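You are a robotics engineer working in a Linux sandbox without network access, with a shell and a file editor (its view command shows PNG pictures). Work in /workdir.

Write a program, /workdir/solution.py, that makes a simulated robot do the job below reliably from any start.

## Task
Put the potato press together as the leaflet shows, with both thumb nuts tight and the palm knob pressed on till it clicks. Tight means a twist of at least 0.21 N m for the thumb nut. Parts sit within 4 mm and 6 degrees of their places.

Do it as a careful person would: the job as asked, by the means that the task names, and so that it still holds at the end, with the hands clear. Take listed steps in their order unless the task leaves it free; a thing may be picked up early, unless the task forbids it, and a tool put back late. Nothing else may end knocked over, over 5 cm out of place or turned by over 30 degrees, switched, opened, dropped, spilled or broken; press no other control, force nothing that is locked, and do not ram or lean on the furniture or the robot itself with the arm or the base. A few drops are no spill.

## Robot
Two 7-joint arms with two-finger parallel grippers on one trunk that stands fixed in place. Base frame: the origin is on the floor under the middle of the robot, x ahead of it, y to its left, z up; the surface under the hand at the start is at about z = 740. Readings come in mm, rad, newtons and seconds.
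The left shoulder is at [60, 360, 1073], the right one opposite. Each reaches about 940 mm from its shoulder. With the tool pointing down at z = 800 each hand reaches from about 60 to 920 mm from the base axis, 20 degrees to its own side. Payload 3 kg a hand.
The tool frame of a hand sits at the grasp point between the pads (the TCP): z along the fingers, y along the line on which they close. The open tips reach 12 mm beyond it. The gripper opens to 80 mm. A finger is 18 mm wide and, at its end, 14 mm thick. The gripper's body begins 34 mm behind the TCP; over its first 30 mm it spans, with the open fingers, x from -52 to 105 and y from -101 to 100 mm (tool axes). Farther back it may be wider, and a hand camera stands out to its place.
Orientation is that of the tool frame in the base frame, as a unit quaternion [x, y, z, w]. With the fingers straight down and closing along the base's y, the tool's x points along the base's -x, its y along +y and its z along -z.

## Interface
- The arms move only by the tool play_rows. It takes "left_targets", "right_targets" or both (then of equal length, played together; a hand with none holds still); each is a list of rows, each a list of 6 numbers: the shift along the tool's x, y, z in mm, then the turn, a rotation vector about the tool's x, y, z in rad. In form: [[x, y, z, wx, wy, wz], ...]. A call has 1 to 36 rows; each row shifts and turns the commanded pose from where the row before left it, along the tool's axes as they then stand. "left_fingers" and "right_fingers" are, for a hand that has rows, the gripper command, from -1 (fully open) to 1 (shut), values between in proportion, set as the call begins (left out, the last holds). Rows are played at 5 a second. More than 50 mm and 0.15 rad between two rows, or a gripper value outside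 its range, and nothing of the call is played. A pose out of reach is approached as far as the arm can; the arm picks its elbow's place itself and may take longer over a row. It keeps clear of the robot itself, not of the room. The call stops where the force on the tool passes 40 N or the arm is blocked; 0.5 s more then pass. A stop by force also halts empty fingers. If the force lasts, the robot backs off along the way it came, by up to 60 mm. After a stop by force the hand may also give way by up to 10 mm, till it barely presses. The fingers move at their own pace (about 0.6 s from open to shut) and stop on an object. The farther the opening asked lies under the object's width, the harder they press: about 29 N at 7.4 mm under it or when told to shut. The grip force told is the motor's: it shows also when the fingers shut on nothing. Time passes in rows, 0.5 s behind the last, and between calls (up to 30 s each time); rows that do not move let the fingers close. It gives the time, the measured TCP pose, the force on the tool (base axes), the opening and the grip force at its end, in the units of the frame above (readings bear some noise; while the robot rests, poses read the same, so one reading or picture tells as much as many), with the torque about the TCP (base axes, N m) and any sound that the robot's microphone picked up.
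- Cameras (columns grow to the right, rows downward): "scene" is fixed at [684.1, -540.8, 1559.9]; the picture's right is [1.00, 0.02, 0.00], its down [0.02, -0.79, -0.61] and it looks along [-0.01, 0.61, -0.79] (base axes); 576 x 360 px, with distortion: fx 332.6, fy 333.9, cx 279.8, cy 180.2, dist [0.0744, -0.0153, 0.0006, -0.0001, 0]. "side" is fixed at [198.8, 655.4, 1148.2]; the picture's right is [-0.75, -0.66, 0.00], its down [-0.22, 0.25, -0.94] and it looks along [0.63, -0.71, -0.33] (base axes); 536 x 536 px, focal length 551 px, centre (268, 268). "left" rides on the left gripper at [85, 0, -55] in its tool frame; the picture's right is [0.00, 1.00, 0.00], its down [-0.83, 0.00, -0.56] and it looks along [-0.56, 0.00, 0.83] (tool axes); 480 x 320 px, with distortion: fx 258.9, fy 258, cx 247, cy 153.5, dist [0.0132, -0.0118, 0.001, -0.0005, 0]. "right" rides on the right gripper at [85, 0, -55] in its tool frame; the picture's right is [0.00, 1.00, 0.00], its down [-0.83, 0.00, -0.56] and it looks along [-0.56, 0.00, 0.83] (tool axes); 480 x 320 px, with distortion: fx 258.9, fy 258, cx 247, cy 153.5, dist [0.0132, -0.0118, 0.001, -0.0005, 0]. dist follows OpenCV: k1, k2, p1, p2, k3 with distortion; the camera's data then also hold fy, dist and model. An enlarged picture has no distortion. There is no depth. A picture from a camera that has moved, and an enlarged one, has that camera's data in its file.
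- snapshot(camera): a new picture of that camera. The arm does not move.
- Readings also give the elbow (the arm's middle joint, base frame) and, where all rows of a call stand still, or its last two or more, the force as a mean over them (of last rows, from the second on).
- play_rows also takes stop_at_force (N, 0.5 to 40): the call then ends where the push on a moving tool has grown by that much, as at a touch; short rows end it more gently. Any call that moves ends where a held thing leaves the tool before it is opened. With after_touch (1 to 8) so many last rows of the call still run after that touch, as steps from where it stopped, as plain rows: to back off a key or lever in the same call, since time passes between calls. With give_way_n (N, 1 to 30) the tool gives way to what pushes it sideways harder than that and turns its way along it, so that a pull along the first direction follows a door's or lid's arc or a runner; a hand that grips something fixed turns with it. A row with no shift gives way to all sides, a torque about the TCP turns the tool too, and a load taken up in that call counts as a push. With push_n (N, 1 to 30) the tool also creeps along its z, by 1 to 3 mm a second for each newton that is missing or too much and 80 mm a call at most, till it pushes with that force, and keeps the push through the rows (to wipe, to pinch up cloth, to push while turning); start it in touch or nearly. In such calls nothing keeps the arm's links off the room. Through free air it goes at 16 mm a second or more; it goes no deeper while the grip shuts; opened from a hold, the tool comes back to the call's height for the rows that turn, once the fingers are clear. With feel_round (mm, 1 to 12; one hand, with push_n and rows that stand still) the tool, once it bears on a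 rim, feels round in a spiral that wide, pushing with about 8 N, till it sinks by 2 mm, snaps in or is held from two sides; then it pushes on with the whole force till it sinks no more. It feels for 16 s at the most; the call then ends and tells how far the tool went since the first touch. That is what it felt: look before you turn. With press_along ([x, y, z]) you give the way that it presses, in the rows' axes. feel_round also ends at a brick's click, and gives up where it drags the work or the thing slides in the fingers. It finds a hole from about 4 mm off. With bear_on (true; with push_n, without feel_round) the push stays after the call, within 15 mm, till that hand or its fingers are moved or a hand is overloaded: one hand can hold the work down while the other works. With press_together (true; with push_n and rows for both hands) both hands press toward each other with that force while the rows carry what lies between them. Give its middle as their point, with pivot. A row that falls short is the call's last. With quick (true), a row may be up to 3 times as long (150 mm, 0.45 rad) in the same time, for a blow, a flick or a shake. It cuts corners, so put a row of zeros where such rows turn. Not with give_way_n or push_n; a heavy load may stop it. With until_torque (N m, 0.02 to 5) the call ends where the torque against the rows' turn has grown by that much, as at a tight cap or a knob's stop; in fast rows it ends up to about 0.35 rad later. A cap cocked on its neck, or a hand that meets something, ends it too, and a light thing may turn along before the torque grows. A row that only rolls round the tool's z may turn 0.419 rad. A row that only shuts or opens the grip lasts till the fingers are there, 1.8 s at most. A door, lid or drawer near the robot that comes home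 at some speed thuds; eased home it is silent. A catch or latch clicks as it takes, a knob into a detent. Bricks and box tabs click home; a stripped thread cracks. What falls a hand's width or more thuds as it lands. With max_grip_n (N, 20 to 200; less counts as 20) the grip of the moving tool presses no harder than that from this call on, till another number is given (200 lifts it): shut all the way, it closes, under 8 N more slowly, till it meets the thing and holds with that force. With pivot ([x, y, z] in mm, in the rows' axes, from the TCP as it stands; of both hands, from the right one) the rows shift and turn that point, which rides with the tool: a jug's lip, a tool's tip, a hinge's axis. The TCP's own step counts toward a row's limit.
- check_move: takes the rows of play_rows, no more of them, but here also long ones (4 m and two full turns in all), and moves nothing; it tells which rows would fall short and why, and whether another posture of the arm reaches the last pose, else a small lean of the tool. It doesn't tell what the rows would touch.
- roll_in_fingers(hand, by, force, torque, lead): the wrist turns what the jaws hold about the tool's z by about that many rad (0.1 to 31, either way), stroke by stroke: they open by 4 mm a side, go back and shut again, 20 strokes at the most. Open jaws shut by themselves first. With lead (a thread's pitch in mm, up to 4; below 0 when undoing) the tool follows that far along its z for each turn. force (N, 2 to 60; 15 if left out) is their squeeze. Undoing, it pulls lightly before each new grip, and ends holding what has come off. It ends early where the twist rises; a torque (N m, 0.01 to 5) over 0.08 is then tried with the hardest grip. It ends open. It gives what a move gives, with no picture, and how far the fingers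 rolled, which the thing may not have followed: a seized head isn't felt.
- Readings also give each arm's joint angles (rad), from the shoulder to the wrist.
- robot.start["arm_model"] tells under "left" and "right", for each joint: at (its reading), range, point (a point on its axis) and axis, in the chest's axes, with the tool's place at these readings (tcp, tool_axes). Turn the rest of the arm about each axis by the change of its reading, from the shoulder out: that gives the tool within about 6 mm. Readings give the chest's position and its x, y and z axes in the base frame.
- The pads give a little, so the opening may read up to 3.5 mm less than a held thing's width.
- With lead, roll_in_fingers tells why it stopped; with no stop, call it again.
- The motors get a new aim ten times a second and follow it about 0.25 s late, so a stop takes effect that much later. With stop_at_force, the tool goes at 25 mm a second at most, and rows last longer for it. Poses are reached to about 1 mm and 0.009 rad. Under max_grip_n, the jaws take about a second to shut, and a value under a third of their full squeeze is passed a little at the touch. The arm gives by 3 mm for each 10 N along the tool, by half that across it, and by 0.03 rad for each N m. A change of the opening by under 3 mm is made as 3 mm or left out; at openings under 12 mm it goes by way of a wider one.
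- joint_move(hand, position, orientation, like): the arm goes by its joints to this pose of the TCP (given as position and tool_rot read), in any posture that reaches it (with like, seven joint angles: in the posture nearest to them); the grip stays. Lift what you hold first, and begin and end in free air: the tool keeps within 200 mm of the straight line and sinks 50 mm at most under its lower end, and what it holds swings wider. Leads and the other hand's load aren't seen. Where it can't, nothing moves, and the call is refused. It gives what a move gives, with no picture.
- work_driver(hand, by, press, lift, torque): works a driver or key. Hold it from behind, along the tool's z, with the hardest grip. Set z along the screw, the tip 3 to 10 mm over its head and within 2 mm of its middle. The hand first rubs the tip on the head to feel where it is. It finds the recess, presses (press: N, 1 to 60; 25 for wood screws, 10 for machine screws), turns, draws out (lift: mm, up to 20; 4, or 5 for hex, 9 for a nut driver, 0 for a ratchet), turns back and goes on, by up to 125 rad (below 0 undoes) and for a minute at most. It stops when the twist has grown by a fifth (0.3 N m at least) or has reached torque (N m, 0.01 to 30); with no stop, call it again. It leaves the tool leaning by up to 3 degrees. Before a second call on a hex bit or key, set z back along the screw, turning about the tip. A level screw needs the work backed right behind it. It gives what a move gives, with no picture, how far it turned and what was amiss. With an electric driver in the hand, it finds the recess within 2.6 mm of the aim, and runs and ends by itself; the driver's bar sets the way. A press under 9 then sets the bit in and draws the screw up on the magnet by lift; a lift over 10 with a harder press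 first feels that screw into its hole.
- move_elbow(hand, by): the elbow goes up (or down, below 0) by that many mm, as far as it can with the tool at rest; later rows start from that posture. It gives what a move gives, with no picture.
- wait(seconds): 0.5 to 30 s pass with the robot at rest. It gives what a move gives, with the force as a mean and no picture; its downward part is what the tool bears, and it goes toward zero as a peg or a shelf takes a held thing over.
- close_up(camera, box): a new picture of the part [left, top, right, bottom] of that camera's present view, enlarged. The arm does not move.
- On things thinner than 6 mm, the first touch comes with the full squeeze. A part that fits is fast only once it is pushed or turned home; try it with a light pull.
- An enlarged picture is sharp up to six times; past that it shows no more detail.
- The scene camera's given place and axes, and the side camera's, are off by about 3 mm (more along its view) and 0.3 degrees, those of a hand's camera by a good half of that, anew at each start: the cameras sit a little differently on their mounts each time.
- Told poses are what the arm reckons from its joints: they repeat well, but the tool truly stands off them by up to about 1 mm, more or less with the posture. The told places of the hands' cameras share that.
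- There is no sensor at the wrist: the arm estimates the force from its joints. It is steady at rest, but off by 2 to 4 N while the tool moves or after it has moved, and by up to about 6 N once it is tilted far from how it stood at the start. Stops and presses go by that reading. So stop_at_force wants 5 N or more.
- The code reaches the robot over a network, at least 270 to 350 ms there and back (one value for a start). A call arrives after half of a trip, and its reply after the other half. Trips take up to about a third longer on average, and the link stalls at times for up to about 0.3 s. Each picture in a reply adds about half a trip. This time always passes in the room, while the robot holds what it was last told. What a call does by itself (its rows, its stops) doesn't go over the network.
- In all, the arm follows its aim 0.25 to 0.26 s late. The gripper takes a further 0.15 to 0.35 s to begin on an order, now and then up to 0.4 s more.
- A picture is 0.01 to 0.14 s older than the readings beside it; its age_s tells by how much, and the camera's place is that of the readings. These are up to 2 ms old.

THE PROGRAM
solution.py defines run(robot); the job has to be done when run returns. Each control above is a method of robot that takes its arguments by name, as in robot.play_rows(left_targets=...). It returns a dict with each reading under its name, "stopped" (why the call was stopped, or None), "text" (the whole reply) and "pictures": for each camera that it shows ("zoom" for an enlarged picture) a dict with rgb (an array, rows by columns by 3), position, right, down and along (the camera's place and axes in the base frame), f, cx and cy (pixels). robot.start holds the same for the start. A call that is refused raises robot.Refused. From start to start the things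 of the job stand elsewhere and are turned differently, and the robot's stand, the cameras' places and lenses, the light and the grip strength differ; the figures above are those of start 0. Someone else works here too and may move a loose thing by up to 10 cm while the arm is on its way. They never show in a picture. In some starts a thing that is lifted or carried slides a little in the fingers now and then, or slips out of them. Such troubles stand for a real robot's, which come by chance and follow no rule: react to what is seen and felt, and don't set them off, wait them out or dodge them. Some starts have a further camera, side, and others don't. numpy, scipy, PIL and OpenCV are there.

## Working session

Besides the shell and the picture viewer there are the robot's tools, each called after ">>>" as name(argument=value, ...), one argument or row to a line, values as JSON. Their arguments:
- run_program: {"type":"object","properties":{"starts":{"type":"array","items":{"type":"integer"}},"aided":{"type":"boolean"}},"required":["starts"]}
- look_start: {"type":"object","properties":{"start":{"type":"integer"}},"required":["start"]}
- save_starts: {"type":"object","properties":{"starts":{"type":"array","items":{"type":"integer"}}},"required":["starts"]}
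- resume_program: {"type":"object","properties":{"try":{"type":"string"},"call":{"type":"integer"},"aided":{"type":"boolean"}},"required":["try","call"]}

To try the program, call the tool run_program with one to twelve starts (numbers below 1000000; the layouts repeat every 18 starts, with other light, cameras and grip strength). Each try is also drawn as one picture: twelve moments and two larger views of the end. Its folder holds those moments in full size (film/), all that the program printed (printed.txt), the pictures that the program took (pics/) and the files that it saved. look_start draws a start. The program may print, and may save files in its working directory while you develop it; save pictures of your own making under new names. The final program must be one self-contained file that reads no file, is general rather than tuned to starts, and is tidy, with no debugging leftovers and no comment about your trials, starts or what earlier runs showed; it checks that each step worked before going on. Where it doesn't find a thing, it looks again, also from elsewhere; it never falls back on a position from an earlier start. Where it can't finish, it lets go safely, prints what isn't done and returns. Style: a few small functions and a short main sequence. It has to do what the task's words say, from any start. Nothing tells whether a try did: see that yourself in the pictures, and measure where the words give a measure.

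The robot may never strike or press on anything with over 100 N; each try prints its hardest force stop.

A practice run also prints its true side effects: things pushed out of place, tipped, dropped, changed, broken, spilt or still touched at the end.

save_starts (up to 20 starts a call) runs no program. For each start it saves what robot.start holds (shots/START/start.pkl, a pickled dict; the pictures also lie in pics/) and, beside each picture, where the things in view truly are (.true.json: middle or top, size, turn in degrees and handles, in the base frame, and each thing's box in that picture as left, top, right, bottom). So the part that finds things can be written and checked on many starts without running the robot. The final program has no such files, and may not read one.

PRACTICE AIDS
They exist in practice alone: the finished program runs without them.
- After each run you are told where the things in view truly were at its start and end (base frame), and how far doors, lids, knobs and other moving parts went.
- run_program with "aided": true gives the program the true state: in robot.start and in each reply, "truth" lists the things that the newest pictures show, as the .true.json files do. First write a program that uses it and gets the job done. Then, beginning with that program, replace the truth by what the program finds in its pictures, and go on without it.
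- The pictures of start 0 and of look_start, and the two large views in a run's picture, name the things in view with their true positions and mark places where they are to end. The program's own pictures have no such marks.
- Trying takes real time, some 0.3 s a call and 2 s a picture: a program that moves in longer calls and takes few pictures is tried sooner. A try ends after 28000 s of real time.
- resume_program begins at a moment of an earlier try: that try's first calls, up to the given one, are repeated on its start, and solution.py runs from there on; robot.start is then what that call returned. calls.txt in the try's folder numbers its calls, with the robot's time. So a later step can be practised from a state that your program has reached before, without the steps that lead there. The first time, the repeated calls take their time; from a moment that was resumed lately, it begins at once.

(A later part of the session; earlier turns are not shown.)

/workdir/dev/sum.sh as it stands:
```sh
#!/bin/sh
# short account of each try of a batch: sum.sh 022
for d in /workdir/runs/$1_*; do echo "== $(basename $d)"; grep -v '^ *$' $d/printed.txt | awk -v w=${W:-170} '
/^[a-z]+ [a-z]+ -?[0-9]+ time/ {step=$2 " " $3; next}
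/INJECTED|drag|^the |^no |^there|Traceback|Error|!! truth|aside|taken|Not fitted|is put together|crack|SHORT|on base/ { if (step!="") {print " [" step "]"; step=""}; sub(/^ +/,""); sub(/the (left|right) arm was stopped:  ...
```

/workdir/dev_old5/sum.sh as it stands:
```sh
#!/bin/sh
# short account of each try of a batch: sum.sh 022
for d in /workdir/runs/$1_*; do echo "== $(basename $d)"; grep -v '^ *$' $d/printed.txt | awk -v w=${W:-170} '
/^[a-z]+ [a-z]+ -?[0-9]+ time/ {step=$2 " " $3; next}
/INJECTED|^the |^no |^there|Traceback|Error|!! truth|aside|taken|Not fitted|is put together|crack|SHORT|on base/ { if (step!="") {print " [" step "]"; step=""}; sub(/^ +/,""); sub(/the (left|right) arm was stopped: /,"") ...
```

>>> run_program(
  starts=[69,70,71,72,73,74,75,76,77,78],
  aided=true,
)

```text
start 69: the program ran to its end; ended at 1113 s after 358 calls; force stops 0; side effects: none; picture: runs/027_start69/film.png
truly, at the start (base frame, mm): press base middle [746.0, -5.0, 825.0], turned -91.0 degrees; mash cup middle [756.0, 157.0, 759.0], turned -89.0 degrees; spacer sleeve middle [612.0, 108.0, 761.0], turned -6.0 degrees; spacer sleeve middle [543.0, 132.0, 761.0], turned 103.0 degrees; hopper cradle middle [637.0, -20.0, 746.0], turned -90.0 degrees; ricing disc middle [666.0, 280.0, 761.0], turned -85.0 degrees; hopper tube middle [776.0, 338.0, 770.0], turned 139.0 degrees; press plunger middle [578.0, 214.0, 797.0], turned 133.0 degrees; bridge bar middle [549.0, -70.0, 746.0], turned -104.0 degrees; buffer ring middle [548.0, -237.0, 744.0], turned 76.0 degrees; thumb nut middle [716.0, -346.0, 747.0], turned -44.0 degrees; thumb nut middle [781.0, -279.0, 747.0], turned 69.0 degrees; palm knob middle [773.0, -205.0, 752.0],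 turned 112.0 degrees; disc rest middle [666.0, 280.0, 750.0], turned -85.0 degrees; rack rod middle [695.0, 413.0, 762.0], turned 0.0 degrees; rack rod middle [695.0, 446.0, 762.0], turned 0.0 degrees
truly, at the end (base frame, mm): press base middle [746.0, -4.0, 825.0], turned -91.0 degrees; mash cup middle [746.0, -4.0, 769.0], turned -105.0 degrees; spacer sleeve middle [747.0, 66.0, 777.0], turned 2.0 degrees; spacer sleeve middle [745.0, -75.0, 777.0], turned 83.0 degrees; hopper cradle middle [746.0, -4.0, 804.0], turned -91.0 degrees; ricing disc middle [746.0, -3.0, 802.0], turned -109.0 degrees; hopper tube middle [746.0, -3.0, 833.0], turned 105.0 degrees; press plunger middle [745.0, -4.0, 861.0], turned 123.0 degrees; bridge bar middle [746.0, -5.0, 892.0], turned -91.0 degrees; buffer ring middle [745.0, -4.0, 902.0], turned 97.0 degrees; thumb nut middle [745.0, -74.0, 905.0], turned -39.0 degrees; thumb nut middle [747.0, 66.0, 905.0], turned 60.0 degrees; palm knob middle [745.0, -4.0, 920.0], turned 115.0 degrees; rack rod middle [695.0, 413.0, 762.0], turned 0.0 degrees; rack rod middle [695.0, 446.0, 762.0], turned 0.0 degrees; rack rod middle [695.0, 479.0, 762.0], turned 0.0 degrees

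start 70: the program ran to its end; ended at 951 s after 293 calls; force stops 0; side effects: none; picture: runs/027_start70/film.png
truly, at the start (base frame, mm): press base middle [750.0, 1.0, 825.0], turned -88.0 degrees; mash cup middle [542.0, 268.0, 759.0], turned 161.0 degrees; spacer sleeve middle [589.0, 179.0, 761.0], turned -8.0 degrees; spacer sleeve middle [726.0, 148.0, 761.0], turned 90.0 degrees; hopper cradle middle [619.0, -17.0, 746.0], turned -92.0 degrees; ricing disc middle [690.0, 235.0, 761.0], turned -94.0 degrees; hopper tube middle [789.0, 331.0, 770.0], turned -137.0 degrees; press plunger middle [646.0, 138.0, 797.0], turned -95.0 degrees; bridge bar middle [543.0, 40.0, 746.0], turned -94.0 degrees; buffer ring middle [719.0, -233.0, 744.0], turned -75.0 degrees; thumb nut middle [629.0, -173.0, 747.0], turned 160.0 degrees; thumb nut middle [711.0, -341.0, 747.0], turned 80.0 degrees; palm knob middle [827.0, -302.0, 752.0], turned -98.0 degrees; disc rest middle [690.0, 235.0, 750.0], turned -94.0 degrees; rack rod middle [695.0, 413.0, 762.0], turned 0.0 degrees; rack rod middle [695.0, 446.0, 762.0], turned 0.0 degrees
truly, at the end (base frame, mm): press base middle [750.0, 1.0, 825.0], turned -88.0 degrees; mash cup middle [750.0, 1.0, 769.0], turned 133.0 degrees; spacer sleeve middle [753.0, -70.0, 777.0], turned 32.0 degrees; spacer sleeve middle [748.0, 70.0, 777.0], turned 85.0 degrees; hopper cradle middle [750.0, 1.0, 804.0], turned -88.0 degrees; ricing disc middle [749.0, 2.0, 802.0], turned -152.0 degrees; hopper tube middle [750.0, 1.0, 833.0], turned -175.0 degrees; press plunger middle [750.0, 0.0, 861.0], turned -103.0 degrees; bridge bar middle [750.0, 1.0, 892.0], turned -88.0 degrees; buffer ring middle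 [750.0, 1.0, 902.0], turned -56.0 degrees; thumb nut middle [748.0, 71.0, 905.0], turned 157.0 degrees; thumb nut middle [753.0, -69.0, 905.0], turned 78.0 degrees; palm knob middle [750.0, 0.0, 921.0], turned -71.0 degrees; rack rod middle [695.0, 413.0, 762.0], turned 0.0 degrees; rack rod middle [695.0, 446.0, 762.0], turned 0.0 degrees; rack rod middle [695.0, 479.0, 762.0], turned 0.0 degrees

start 71: the program ran to its end; ended at 1159 s after 399 calls; force stops 0; side effects: none; picture: runs/027_start71/film.png
truly, at the start (base frame, mm): press base middle [756.0, -10.0, 825.0], turned -91.0 degrees; mash cup middle [643.0, 184.0, 759.0], turned -95.0 degrees; spacer sleeve middle [657.0, 369.0, 761.0], turned -68.0 degrees; spacer sleeve middle [706.0, 355.0, 761.0], turned 137.0 degrees; hopper cradle middle [640.0, 23.0, 746.0], turned -92.0 degrees; ricing disc middle [677.0, 279.0, 761.0], turned -74.0 degrees; hopper tube middle [586.0, 299.0, 770.0], turned -106.0 degrees; press plunger middle [761.0, 282.0, 797.0], turned -1.0 degrees; bridge bar middle [549.0, 105.0, 746.0], turned -103.0 degrees; buffer ring middle [621.0, -270.0, 744.0], turned 62.0 degrees; thumb nut middle [704.0, -280.0, 747.0], turned 110.0 degrees; thumb nut middle [775.0, -165.0, 747.0], turned -151.0 degrees; palm knob middle [607.0, -109.0, 752.0], turned 15.0 degrees; disc rest middle [677.0, 279.0, 750.0], turned -74.0 degrees; rack rod middle [695.0, 463.0, 762.0], turned 0.0 degrees; rack rod middle [695.0, 496.0, 762.0], turned 0.0 degrees
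truly, at the end (base frame, mm): press base middle [756.0, -10.0, 825.0], turned -90.0 degrees; mash cup middle [756.0, -10.0, 769.0], turned -121.0 degrees; spacer sleeve middle [756.0, 60.0, 777.0], turned -117.0 degrees; spacer sleeve middle [755.0, -81.0, 777.0], turned 103.0 degrees; hopper cradle middle [755.0, -10.0, 804.0], turned -90.0 degrees; ricing disc middle [756.0, -10.0, 802.0], turned -91.0 degrees; hopper tube middle [756.0, -10.0, 833.0], turned -146.0 degrees; press plunger middle [756.0, -11.0, 861.0], turned -20.0 degrees; bridge bar middle [756.0, -10.0, 892.0], turned -90.0 degrees; buffer ring middle [756.0, -10.0, 902.0], turned 78.0 degrees; thumb nut middle [755.0, -80.0, 905.0], turned 103.0 degrees; thumb nut middle [756.0, 60.0, 906.0], turned 3.0 degrees; palm knob middle [756.0, -11.0, 920.0], turned 15.0 degrees; rack rod middle [695.0, 463.0, 762.0], turned 0.0 degrees; rack rod middle [695.0, 496.0, 762.0], turned 0.0 degrees; rack rod middle [695.0, 529.0, 762.0], turned 0.0 degrees

start 72: the program ran to its end; ended at 1250 s after 404 calls; force stops 0; side effects: none; picture: runs/027_start72/film.png
truly, at the start (base frame, mm): press base middle [756.0, -17.0, 825.0], turned -93.0 degrees; mash cup middle [918.0, 254.0, 759.0], turned 116.0 degrees; spacer sleeve middle [826.0, 310.0, 761.0], turned -58.0 degrees; spacer sleeve middle [778.0, 251.0, 761.0], turned -17.0 degrees; hopper cradle middle [640.0, -5.0, 746.0], turned -92.0 degrees; ricing disc middle [679.0, 180.0, 761.0], turned -100.0 degrees; hopper tube middle [734.0, 335.0, 770.0], turned 166.0 degrees; press plunger middle [558.0, 280.0, 797.0], turned -28.0 degrees; bridge bar middle [539.0, 81.0, 746.0], turned -70.0 degrees; buffer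 ring middle [764.0, -192.0, 744.0], turned 172.0 degrees; thumb nut middle [555.0, -126.0, 747.0], turned 96.0 degrees; thumb nut middle [589.0, -263.0, 747.0], turned 53.0 degrees; palm knob middle [683.0, -296.0, 752.0], turned -140.0 degrees; notched plate middle [546.0, 700.0, 772.0], turned -90.0 degrees; notched plate middle [594.0, 700.0, 772.0], turned -90.0 degrees; plate holder middle [570.0, 700.0, 749.0], turned -90.0 degrees
truly, at the end (base frame, mm): press base middle [756.0, -17.0, 825.0], turned -93.0 degrees; mash cup middle [756.0, -17.0, 769.0], turned 121.0 degrees; spacer sleeve middle [760.0, 52.0, 777.0], turned -75.0 degrees; spacer sleeve middle [752.0, -87.0, 777.0], turned -111.0 degrees; hopper cradle middle [756.0, -17.0, 804.0], turned -93.0 degrees; ricing disc middle [756.0, -17.0, 802.0], turned -112.0 degrees; hopper tube middle [755.0, -16.0, 833.0], turned 118.0 degrees; press plunger middle [755.0, -17.0, 861.0], turned -45.0 degrees; bridge bar middle [756.0, -16.0, 892.0], turned -93.0 degrees; buffer ring middle [756.0, -17.0, 902.0], turned 175.0 degrees; thumb nut middle [752.0, -87.0, 905.0], turned 68.0 degrees; thumb nut middle [760.0, 53.0, 905.0], turned 64.0 degrees; palm knob middle [756.0, -17.0, 920.0], turned -123.0 degrees; rack rod middle [695.0, 413.0, 762.0], turned 0.0 degrees; rack rod middle [695.0, 446.0, 762.0], turned 0.0 degrees; rack rod middle [695.0, 479.0, 762.0], turned 0.0 degrees

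start 73: the program ran to its end; ended at 988 s after 315 calls; force stops 0; side effects: none; picture: runs/027_start73/film.png
truly, at the start (base frame, mm): press base middle [755.0, -21.0, 825.0], turned -91.0 degrees; mash cup middle [569.0, 308.0, 759.0], turned -147.0 degrees; spacer sleeve middle [745.0, 125.0, 761.0], turned 110.0 degrees; spacer sleeve middle [648.0, 314.0, 761.0], turned 87.0 degrees; hopper cradle middle [612.0, -2.0, 746.0], turned -88.0 degrees; ricing disc middle [625.0, 163.0, 761.0], turned -126.0 degrees; hopper tube middle [769.0, 227.0, 770.0], turned 149.0 degrees; press plunger middle [525.0, -69.0, 797.0], turned 82.0 degrees; bridge bar middle [566.0, -239.0, 746.0], turned -142.0 degrees; buffer ring middle [837.0, -299.0, 744.0], turned 155.0 degrees; thumb nut middle [705.0, -162.0, 747.0], turned 43.0 degrees; thumb nut middle [691.0, -251.0, 747.0], turned -152.0 degrees; palm knob middle [778.0, -240.0, 752.0], turned 86.0 degrees; disc rest middle [625.0, 163.0, 750.0], turned -126.0 degrees; rack rod middle [695.0, 413.0, 762.0], turned 0.0 degrees; rack rod middle [695.0, 446.0, 762.0], turned 0.0 degrees
truly, at the end (base frame, mm): press base middle [755.0, -21.0, 825.0], turned -91.0 degrees; mash cup middle [754.0, -21.0, 769.0], turned 161.0 degrees; spacer sleeve middle [756.0, 49.0, 777.0], turned 133.0 degrees; spacer sleeve middle [753.0, -91.0, 777.0], turned 69.0 degrees; hopper cradle middle [755.0, -20.0, 804.0], turned -91.0 degrees; ricing disc middle [755.0, -20.0, 802.0], turned -142.0 degrees; hopper tube middle [754.0, -21.0, 833.0], turned 112.0 degrees; press plunger middle [754.0, -21.0, 861.0], turned 75.0 degrees; bridge bar middle [756.0, -20.0, 892.0], turned -91.0 degrees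; buffer ring middle [755.0, -21.0, 902.0], turned 178.0 degrees; thumb nut middle [756.0, 49.0, 905.0], turned 33.0 degrees; thumb nut middle [753.0, -91.0, 905.0], turned -163.0 degrees; palm knob middle [755.0, -21.0, 921.0], turned 95.0 degrees; rack rod middle [695.0, 413.0, 762.0], turned 0.0 degrees; rack rod middle [695.0, 446.0, 762.0], turned 0.0 degrees; rack rod middle [695.0, 479.0, 762.0], turned 0.0 degrees

start 74: the program ran to its end; ended at 1114 s after 364 calls; force stops 0; side effects: none; picture: runs/027_start74/film.png
truly, at the start (base frame, mm): press base middle [764.0, -66.0, 825.0], turned -93.0 degrees; mash cup middle [704.0, 145.0, 759.0], turned -137.0 degrees; spacer sleeve middle [555.0, 169.0, 761.0], turned 85.0 degrees; spacer sleeve middle [590.0, 337.0, 761.0], turned -8.0 degrees; hopper cradle middle [643.0, -5.0, 746.0], turned -84.0 degrees; ricing disc middle [636.0, 274.0, 761.0], turned -89.0 degrees; hopper tube middle [775.0, 275.0, 770.0], turned -105.0 degrees; press plunger middle [865.0, 259.0, 797.0], turned -65.0 degrees; bridge bar middle [555.0, -97.0, 746.0], turned -92.0 degrees; buffer ring middle [633.0, -225.0, 744.0], turned 39.0 degrees; thumb nut middle [620.0, -318.0, 747.0], turned -5.0 degrees; thumb nut middle [702.0, -214.0, 747.0], turned -65.0 degrees; palm knob middle [733.0, -304.0, 752.0], turned 96.0 degrees; disc rest middle [636.0, 274.0, 750.0], turned -89.0 degrees; rack rod middle [695.0, 413.0, 762.0], turned 0.0 degrees; rack rod middle [695.0, 446.0, 762.0], turned 0.0 degrees
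truly, at the end (base frame, mm): press base middle [764.0, -66.0, 825.0], turned -93.0 degrees; mash cup middle [765.0, -67.0, 769.0], turned -130.0 degrees; spacer sleeve middle [760.0, -136.0, 777.0], turned 56.0 degrees; spacer sleeve middle [767.0, 4.0, 777.0], turned -27.0 degrees; hopper cradle middle [763.0, -66.0, 804.0], turned -93.0 degrees; ricing disc middle [763.0, -65.0, 802.0], turned -133.0 degrees; hopper tube middle [764.0, -66.0, 833.0], turned -148.0 degrees; press plunger middle [764.0, -67.0, 861.0], turned -93.0 degrees; bridge bar middle [765.0, -66.0, 892.0], turned -93.0 degrees; buffer ring middle [764.0, -66.0, 902.0], turned 52.0 degrees; thumb nut middle [761.0, -136.0, 905.0], turned -15.0 degrees; thumb nut middle [767.0, 4.0, 905.0], turned -62.0 degrees; palm knob middle [764.0, -67.0, 920.0], turned 113.0 degrees; rack rod middle [695.0, 413.0, 762.0], turned 0.0 degrees; rack rod middle [695.0, 446.0, 762.0], turned 0.0 degrees; disc rest middle [636.0, 274.0, 750.0], turned -89.0 degrees

start 75: the program ran to its end; ended at 1067 s after 340 calls; force stops 0; side effects: none; picture: runs/027_start75/film.png
truly, at the start (base frame, mm): press base middle [765.0, -20.0, 825.0], turned -90.0 degrees; mash cup middle [748.0, 131.0, 759.0], turned 1.0 degrees; spacer sleeve middle [930.0, 253.0, 761.0], turned -4.0 degrees; spacer sleeve middle [573.0, 344.0, 761.0], turned 4.0 degrees; hopper cradle middle [636.0, -7.0, 746.0], turned -78.0 degrees; ricing disc middle [699.0, 263.0, 761.0], turned -84.0 degrees; hopper tube middle [587.0, 204.0, 770.0], turned -58.0 degrees; press plunger middle [770.0, -191.0, 797.0], turned -78.0 degrees; bridge bar middle [542.0, -2.0, 746.0], turned 93.0 degrees; buffer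 ring middle [699.0, -298.0, 744.0], turned -159.0 degrees; thumb nut middle [697.0, -167.0, 747.0], turned 99.0 degrees; thumb nut middle [788.0, -318.0, 747.0], turned 40.0 degrees; palm knob middle [546.0, -243.0, 752.0], turned 153.0 degrees; disc rest middle [699.0, 263.0, 750.0], turned -84.0 degrees; rack rod middle [695.0, 413.0, 762.0], turned 0.0 degrees; rack rod middle [695.0, 446.0, 762.0], turned 0.0 degrees
truly, at the end (base frame, mm): press base middle [764.0, -20.0, 825.0], turned -90.0 degrees; mash cup middle [765.0, -20.0, 769.0], turned -8.0 degrees; spacer sleeve middle [764.0, 49.0, 777.0], turned 27.0 degrees; spacer sleeve middle [764.0, -90.0, 777.0], turned -19.0 degrees; hopper cradle middle [763.0, -21.0, 804.0], turned 90.0 degrees; ricing disc middle [762.0, -21.0, 802.0], turned -126.0 degrees; hopper tube middle [763.0, -22.0, 833.0], turned -59.0 degrees; press plunger middle [763.0, -21.0, 861.0], turned -69.0 degrees; bridge bar middle [763.0, -20.0, 892.0], turned 90.0 degrees; buffer ring middle [764.0, -20.0, 902.0], turned -140.0 degrees; thumb nut middle [764.0, 50.0, 905.0], turned 100.0 degrees; thumb nut middle [765.0, -90.0, 905.0], turned 34.0 degrees; palm knob middle [763.0, -20.0, 921.0], turned 160.0 degrees; rack rod middle [695.0, 413.0, 762.0], turned 0.0 degrees; rack rod middle [695.0, 446.0, 762.0], turned 0.0 degrees; rack rod middle [695.0, 479.0, 762.0], turned 0.0 degrees

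start 76: the program ran to its end; ended at 2049 s after 748 calls; force stops 0; side effects: none; picture: runs/027_start76/film.png
truly, at the start (base frame, mm): press base middle [696.0, 67.0, 825.0], turned 176.0 degrees; mash cup middle [595.0, 428.0, 759.0], turned 165.0 degrees; spacer sleeve middle [620.0, 163.0, 761.0], turned -26.0 degrees; spacer sleeve middle [716.0, 165.0, 761.0], turned -118.0 degrees; hopper cradle middle [664.0, -103.0, 746.0], turned 0.0 degrees; ricing disc middle [559.0, 330.0, 761.0], turned -113.0 degrees; hopper tube middle [707.0, 270.0, 770.0], turned 172.0 degrees; press plunger middle [524.0, 214.0, 797.0], turned -17.0 degrees; bridge bar middle [536.0, 60.0, 746.0], turned -96.0 degrees; buffer ring middle [720.0, -182.0, 744.0], turned 5.0 degrees; thumb nut middle [794.0, -209.0, 747.0], turned 29.0 degrees; thumb nut middle [659.0, -255.0, 747.0], turned 40.0 degrees; palm knob middle [552.0, -202.0, 752.0], turned 70.0 degrees; disc rest middle [559.0, 330.0, 750.0], turned -113.0 degrees; rack rod middle [695.0, 513.0, 762.0], turned 0.0 degrees; rack rod middle [695.0, 546.0, 762.0], turned 0.0 degrees
truly, at the end (base frame, mm): press base middle [694.0, 69.0, 825.0], turned 175.0 degrees; mash cup middle [694.0, 70.0, 769.0], turned 111.0 degrees; spacer sleeve middle [624.0, 76.0, 777.0], turned 9.0 degrees; spacer sleeve middle [764.0, 64.0, 777.0], turned -121.0 degrees; hopper cradle middle [694.0, 70.0, 804.0], turned -5.0 degrees; ricing disc middle [694.0, 69.0, 802.0], turned -114.0 degrees; hopper tube middle [693.0, 69.0, 833.0], turned 159.0 degrees; press plunger middle [694.0, 69.0, 861.0], turned -25.0 degrees; bridge bar middle [694.0, 69.0, 892.0], turned 175.0 degrees; buffer ring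 middle [695.0, 69.0, 902.0], turned 26.0 degrees; thumb nut middle [625.0, 75.0, 905.0], turned -78.0 degrees; thumb nut middle [764.0, 64.0, 905.0], turned 73.0 degrees; palm knob middle [694.0, 69.0, 920.0], turned 95.0 degrees; disc rest middle [559.0, 330.0, 750.0], turned -113.0 degrees; rack rod middle [695.0, 513.0, 762.0], turned 0.0 degrees; rack rod middle [695.0, 546.0, 762.0], turned 0.0 degrees

start 77: the program ran to its end; ended at 1374 s after 432 calls; force stops 0; side effects: none; picture: runs/027_start77/film.png
truly, at the start (base frame, mm): press base middle [769.0, -42.0, 825.0], turned -90.0 degrees; mash cup middle [596.0, 198.0, 759.0], turned -158.0 degrees; spacer sleeve middle [801.0, 278.0, 761.0], turned 6.0 degrees; spacer sleeve middle [932.0, 257.0, 761.0], turned 95.0 degrees; hopper cradle middle [570.0, 78.0, 746.0], turned -178.0 degrees; ricing disc middle [680.0, 250.0, 761.0], turned -90.0 degrees; hopper tube middle [555.0, 331.0, 770.0], turned 93.0 degrees; press plunger middle [757.0, 200.0, 797.0], turned -166.0 degrees; bridge bar middle [570.0, -112.0, 746.0], turned -53.0 degrees; buffer ring middle [735.0, -182.0, 744.0], turned -94.0 degrees; thumb nut middle [708.0, -338.0, 747.0], turned 156.0 degrees; thumb nut middle [618.0, -356.0, 747.0], turned -82.0 degrees; palm knob middle [708.0, -247.0, 752.0], turned -168.0 degrees; disc rest middle [680.0, 250.0, 750.0], turned -90.0 degrees; press leaflet middle [936.0, -20.0, 873.0], turned -90.0 degrees; rack rod middle [695.0, 413.0, 762.0], turned 0.0 degrees
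truly, at the end (base frame, mm): press base middle [769.0, -42.0, 825.0], turned -90.0 degrees; mash cup middle [768.0, -42.0, 769.0], turned -163.0 degrees; spacer sleeve middle [769.0, -111.0, 777.0], turned 21.0 degrees; spacer sleeve middle [769.0, 28.0, 777.0], turned 80.0 degrees; hopper cradle middle [768.0, -41.0, 804.0], turned 90.0 degrees; ricing disc middle [769.0, -40.0, 802.0], turned -150.0 degrees; hopper tube middle [768.0, -42.0, 833.0], turned 51.0 degrees; press plunger middle [767.0, -43.0, 861.0], turned 170.0 degrees; bridge bar middle [769.0, -42.0, 892.0], turned -90.0 degrees; buffer ring middle [768.0, -42.0, 902.0], turned -118.0 degrees; thumb nut middle [769.0, 28.0, 905.0], turned 143.0 degrees; thumb nut middle [768.0, -112.0, 905.0], turned -87.0 degrees; palm knob middle [767.0, -43.0, 920.0], turned -149.0 degrees; rack rod middle [695.0, 413.0, 762.0], turned 0.0 degrees; rack rod middle [695.0, 446.0, 762.0], turned 0.0 degrees; rack rod middle [695.0, 479.0, 762.0], turned 0.0 degrees

start 78: the program ran to its end; ended at 1039 s after 310 calls; force stops 0; side effects: none; picture: runs/027_start78/film.png
truly, at the start (base frame, mm): press base middle [764.0, -7.0, 825.0], turned -87.0 degrees; mash cup middle [801.0, 303.0, 759.0], turned -77.0 degrees; spacer sleeve middle [597.0, 257.0, 761.0], turned -115.0 degrees; spacer sleeve middle [648.0, 284.0, 761.0], turned 49.0 degrees; hopper cradle middle [638.0, 5.0, 746.0], turned -88.0 degrees; ricing disc middle [711.0, 258.0, 761.0], turned -87.0 degrees; hopper tube middle [760.0, 154.0, 770.0], turned -131.0 degrees; press plunger middle [631.0, 154.0, 797.0], turned -102.0 degrees; bridge bar middle [539.0, 23.0, 746.0], turned 71.0 degrees; buffer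 ring middle [648.0, -341.0, 744.0], turned -81.0 degrees; thumb nut middle [812.0, -330.0, 747.0], turned -7.0 degrees; thumb nut middle [600.0, -228.0, 747.0], turned 131.0 degrees; palm knob middle [708.0, -302.0, 752.0], turned 35.0 degrees; disc rest middle [711.0, 258.0, 750.0], turned -87.0 degrees; rack rod middle [695.0, 413.0, 762.0], turned 0.0 degrees; rack rod middle [695.0, 446.0, 762.0], turned 0.0 degrees
truly, at the end (base frame, mm): press base middle [764.0, -7.0, 825.0], turned -87.0 degrees; mash cup middle [764.0, -7.0, 769.0], turned -113.0 degrees; spacer sleeve middle [768.0, -77.0, 777.0], turned -142.0 degrees; spacer sleeve middle [760.0, 63.0, 777.0], turned 41.0 degrees; hopper cradle middle [764.0, -7.0, 804.0], turned -87.0 degrees; ricing disc middle [764.0, -7.0, 802.0], turned -119.0 degrees; hopper tube middle [764.0, -8.0, 833.0], turned -157.0 degrees; press plunger middle [764.0, -8.0, 861.0], turned -114.0 degrees; bridge bar middle [765.0, -7.0, 892.0], turned 93.0 degrees; buffer ring middle [764.0, -8.0, 902.0], turned -61.0 degrees; thumb nut middle [760.0, 63.0, 905.0], turned 19.0 degrees; thumb nut middle [768.0, -77.0, 905.0], turned 130.0 degrees; palm knob middle [764.0, -8.0, 921.0], turned 53.0 degrees; rack rod middle [695.0, 413.0, 762.0], turned 0.0 degrees; rack rod middle [695.0, 446.0, 762.0], turned 0.0 degrees; rack rod middle [695.0, 479.0, 762.0], turned 0.0 degrees
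```

```bash
cd /workdir; W=150 dev/sum.sh 027 | awk '{ if ($0!=p2 && $0!=p1) print; p2=p1; p1=$0 }' | head -120; for d in runs/027*; do echo $(basename $d) $(grep -E '^   (wrench|more)' $d/printed.txt | sed -E 's/^ +(wrench|more) \[[^,]*, [^,]*, ([^]]*)\].*/\1 \2/') '|' $(grep HEARD $d/printed.txt | awk '{print $2}'); done
```

```text
== 027_start69
 [tube 0]
    the hopper tube is not where it was
    !! truth [('tube', [746.0, 282.0, 770.0], 0)]
 [knob 0]
    The potato press is put together.
== 027_start70
 [knob 0]
    The potato press is put together.
== 027_start71
 [cradle 0]
    the hopper cradle does not go on
    !! truth [('cradle', [756.0, -10.0, 825.0], 8)]
 [nut 70]
    stopped in row 19 (right hand): the held thing left the tool; the commanded pose is now the measured one
    !! truth [('nut', [540.0, -2.0, 747.0], 0)]
 [knob 0]
    The potato press is put together.
== 027_start72
 [cup 0]
    the mash cup is not where it was
    !! truth [('cup', [714.0, -236.0, 759.0], 0)]
 [ring 0]
    the buffer ring has shifted in the hand
    !! truth [('ring', [762.0, -191.0, 744.0], 0)]
 [knob 0]
    The potato press is put together.
== 027_start73
 [knob 0]
    The potato press is put together.
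== 027_start74
 [cradle 0]
    the hopper cradle is not where it was
    !! truth [('cradle', [628.0, 53.0, 746.0], 0)]
 [knob 0]
    The potato press is put together.
== 027_start75
 [knob 0]
    The potato press is put together.
== 027_start76
 [sleeve -70]
    stopped in row 12 (left hand): the held thing left the tool; the commanded pose is now the measured one
    !! truth [('cup', [595.0, 428.0, 759.0], 0), ('sleeve', [600.0, 270.0, 751.0], 90)]
    on base [-71.2  -1.9 151.7] 0.06 #5 true [-51.0, 101.0] z -152 tilt 0
    taken 21.0 [3.3, 0.7, 4.1] [3.6, -0.5, -0.5] #12 true [0.0, -21.0] z -17 tilt 90
    !! truth [('cup', [595.0, 428.0, 759.0], 0), ('sleeve', [580.0, -21.0, 1059.0], 91)]
    taken 20.7 [5.0, 4.4, -4.7] [-0.6, 0.0, 1.9] #19 true [0.0, 21.0] z -15 tilt 89
 [cradle 0]
    the hopper cradle does not go on
    !! truth [('cradle', [696.0, 69.0, 878.0], 9)]
 [bar 0]
    the base is not where it was
    !! truth [('bar', [693.0, 34.0, 949.0], 1)]
    !! truth [('bar', [692.0, 34.0, 949.0], 0)]
    !! truth [('bar', [692.0, 34.0, 945.0], 0)]
 [nut -70]
    SHORT [540.  -40.  777.2] [-0.5  4.4  0.9] [ 0.006 -0.002 -0.012]
 [nut 70]
    stopped in row 12 (right hand): the held thing left the tool; the commanded pose is now the measured one
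    !! truth []
    taken 29.1 [3.0, 4.4, -5.5] [0.9, 1.2, 0.9] #121 true [0.0, 7.0] z -20 tilt 90
 [ring 0]
    stopped in row 6 (right hand): the held thing left the tool; the commanded pose is now the measured one
    !! truth [('ring', [717.0, -145.0, 744.0], 0)]
 [knob 0]
    The potato press is put together.
== 027_start77
 [nut 70]
    stopped in row 11 (right hand): the held thing left the tool; the commanded pose is now the measured one
    !! truth [('nut', [672.0, -256.0, 755.0], 90)]
    aside palm knob
    drag right [ 673. -258.  768.] [-33.  50.   0.] 0 30.0 180.0 1.3
    dragged [-33.1  49.8  -2. ] [0.9, -0.9, 1.2] {'time': 993.3}
    no hand can take the thumb nut
    !! truth [('nut', [658.0, -242.0, 747.0], 0)]
 [knob 0]
    The potato press is put together.
== 027_start78
 [plunger 0]
    SHORT [763.2  -9.7 868.3] [ -6.6  -0.3 -17.7] [ 0.007 -0.015 -0.003]
    SHORT [765.4  -7.7 965. ] [ 5.7  0.6 16.6] [-0.007  0.01  -0.001]
 [knob 0]
    The potato press is put together.
027_start69 wrench -0.2 more 0.18 wrench -0.1 more 0.42 | snap
027_start70 wrench 0.15 wrench -0.05 more 0.36 wrench 0.32 more 0.58 | snap
027_start71 wrench 0.09 more 0.55 wrench 0.16 more 0.15 | snap
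027_start72 wrench -0.28 more 0.27 wrench 0.13 wrench -0.01 more 0.58 | snap
027_start73 wrench -0.07 wrench -0.35 more 0.05 wrench -0.19 more 0.2 | thud snap
027_start74 wrench -0.37 more -0.03 wrench -0.16 more -0.14 | snap
027_start75 wrench 0.07 wrench 0.07 more 0.41 wrench 0.04 wrench 0.01 more 0.35 | thud snap
027_start76 wrench -0.13 wrench -0.21 more 0.33 wrench 0.05 wrench -0.14 more 0.42 | thud thud thud snap
027_start77 wrench -0.21 more 0.26 wrench 0.11 wrench -0.24 more 0.03 | thud snap
027_start78 wrench -0.08 more 0.18 wrench 0.01 wrench 0.15 wrench 0.21 more 0.41 | snap
```

```bash
cd /workdir; awk '/^thumb nut 70/{on=1} /^buffer/{on=0} on' runs/027_start71/printed.txt | grep -E 'down|roll|wrench|more|check|let go' | cut -c1-300; ls runs/027_start71
```

```text
   down [6.970e+01 1.000e-01 1.654e+02] [-1.9, 0.0, 1.7] {'time': 927.1}
   roll [ 0.  -0.4  2.1] [0.14, -0.32, 0.11] 44.8 {'time': 994.3, 'fingers rolled': 18.85, 'strokes': 7}
   roll [-0.5 -0.1 -0.9] [-0.16, -0.14, 0.12] 44.8 {'time': 1058.3, 'fingers rolled': 15.708, 'strokes': 6}
   wrench [-0.29, -0.31, 0.16] 28.6 44.5 0.291 {'stopped': 'stopped in row 5 (left hand): the torque grew by the amount asked; the', 'time': 1066.5}
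   more [-0.08, -0.12, 0.15] 28.6 {'time': 1068.6}
   let go {'time': 1070.6}
   check [0.1 1.  0.9] 0.3 0.8 #79 true [-0.0, 0.0] z -0 tilt 0
calls.txt
film
film.png
fits.pkl
kept.pkl
pics
printed.txt
q.pkl
solution.py
states.pkl
```

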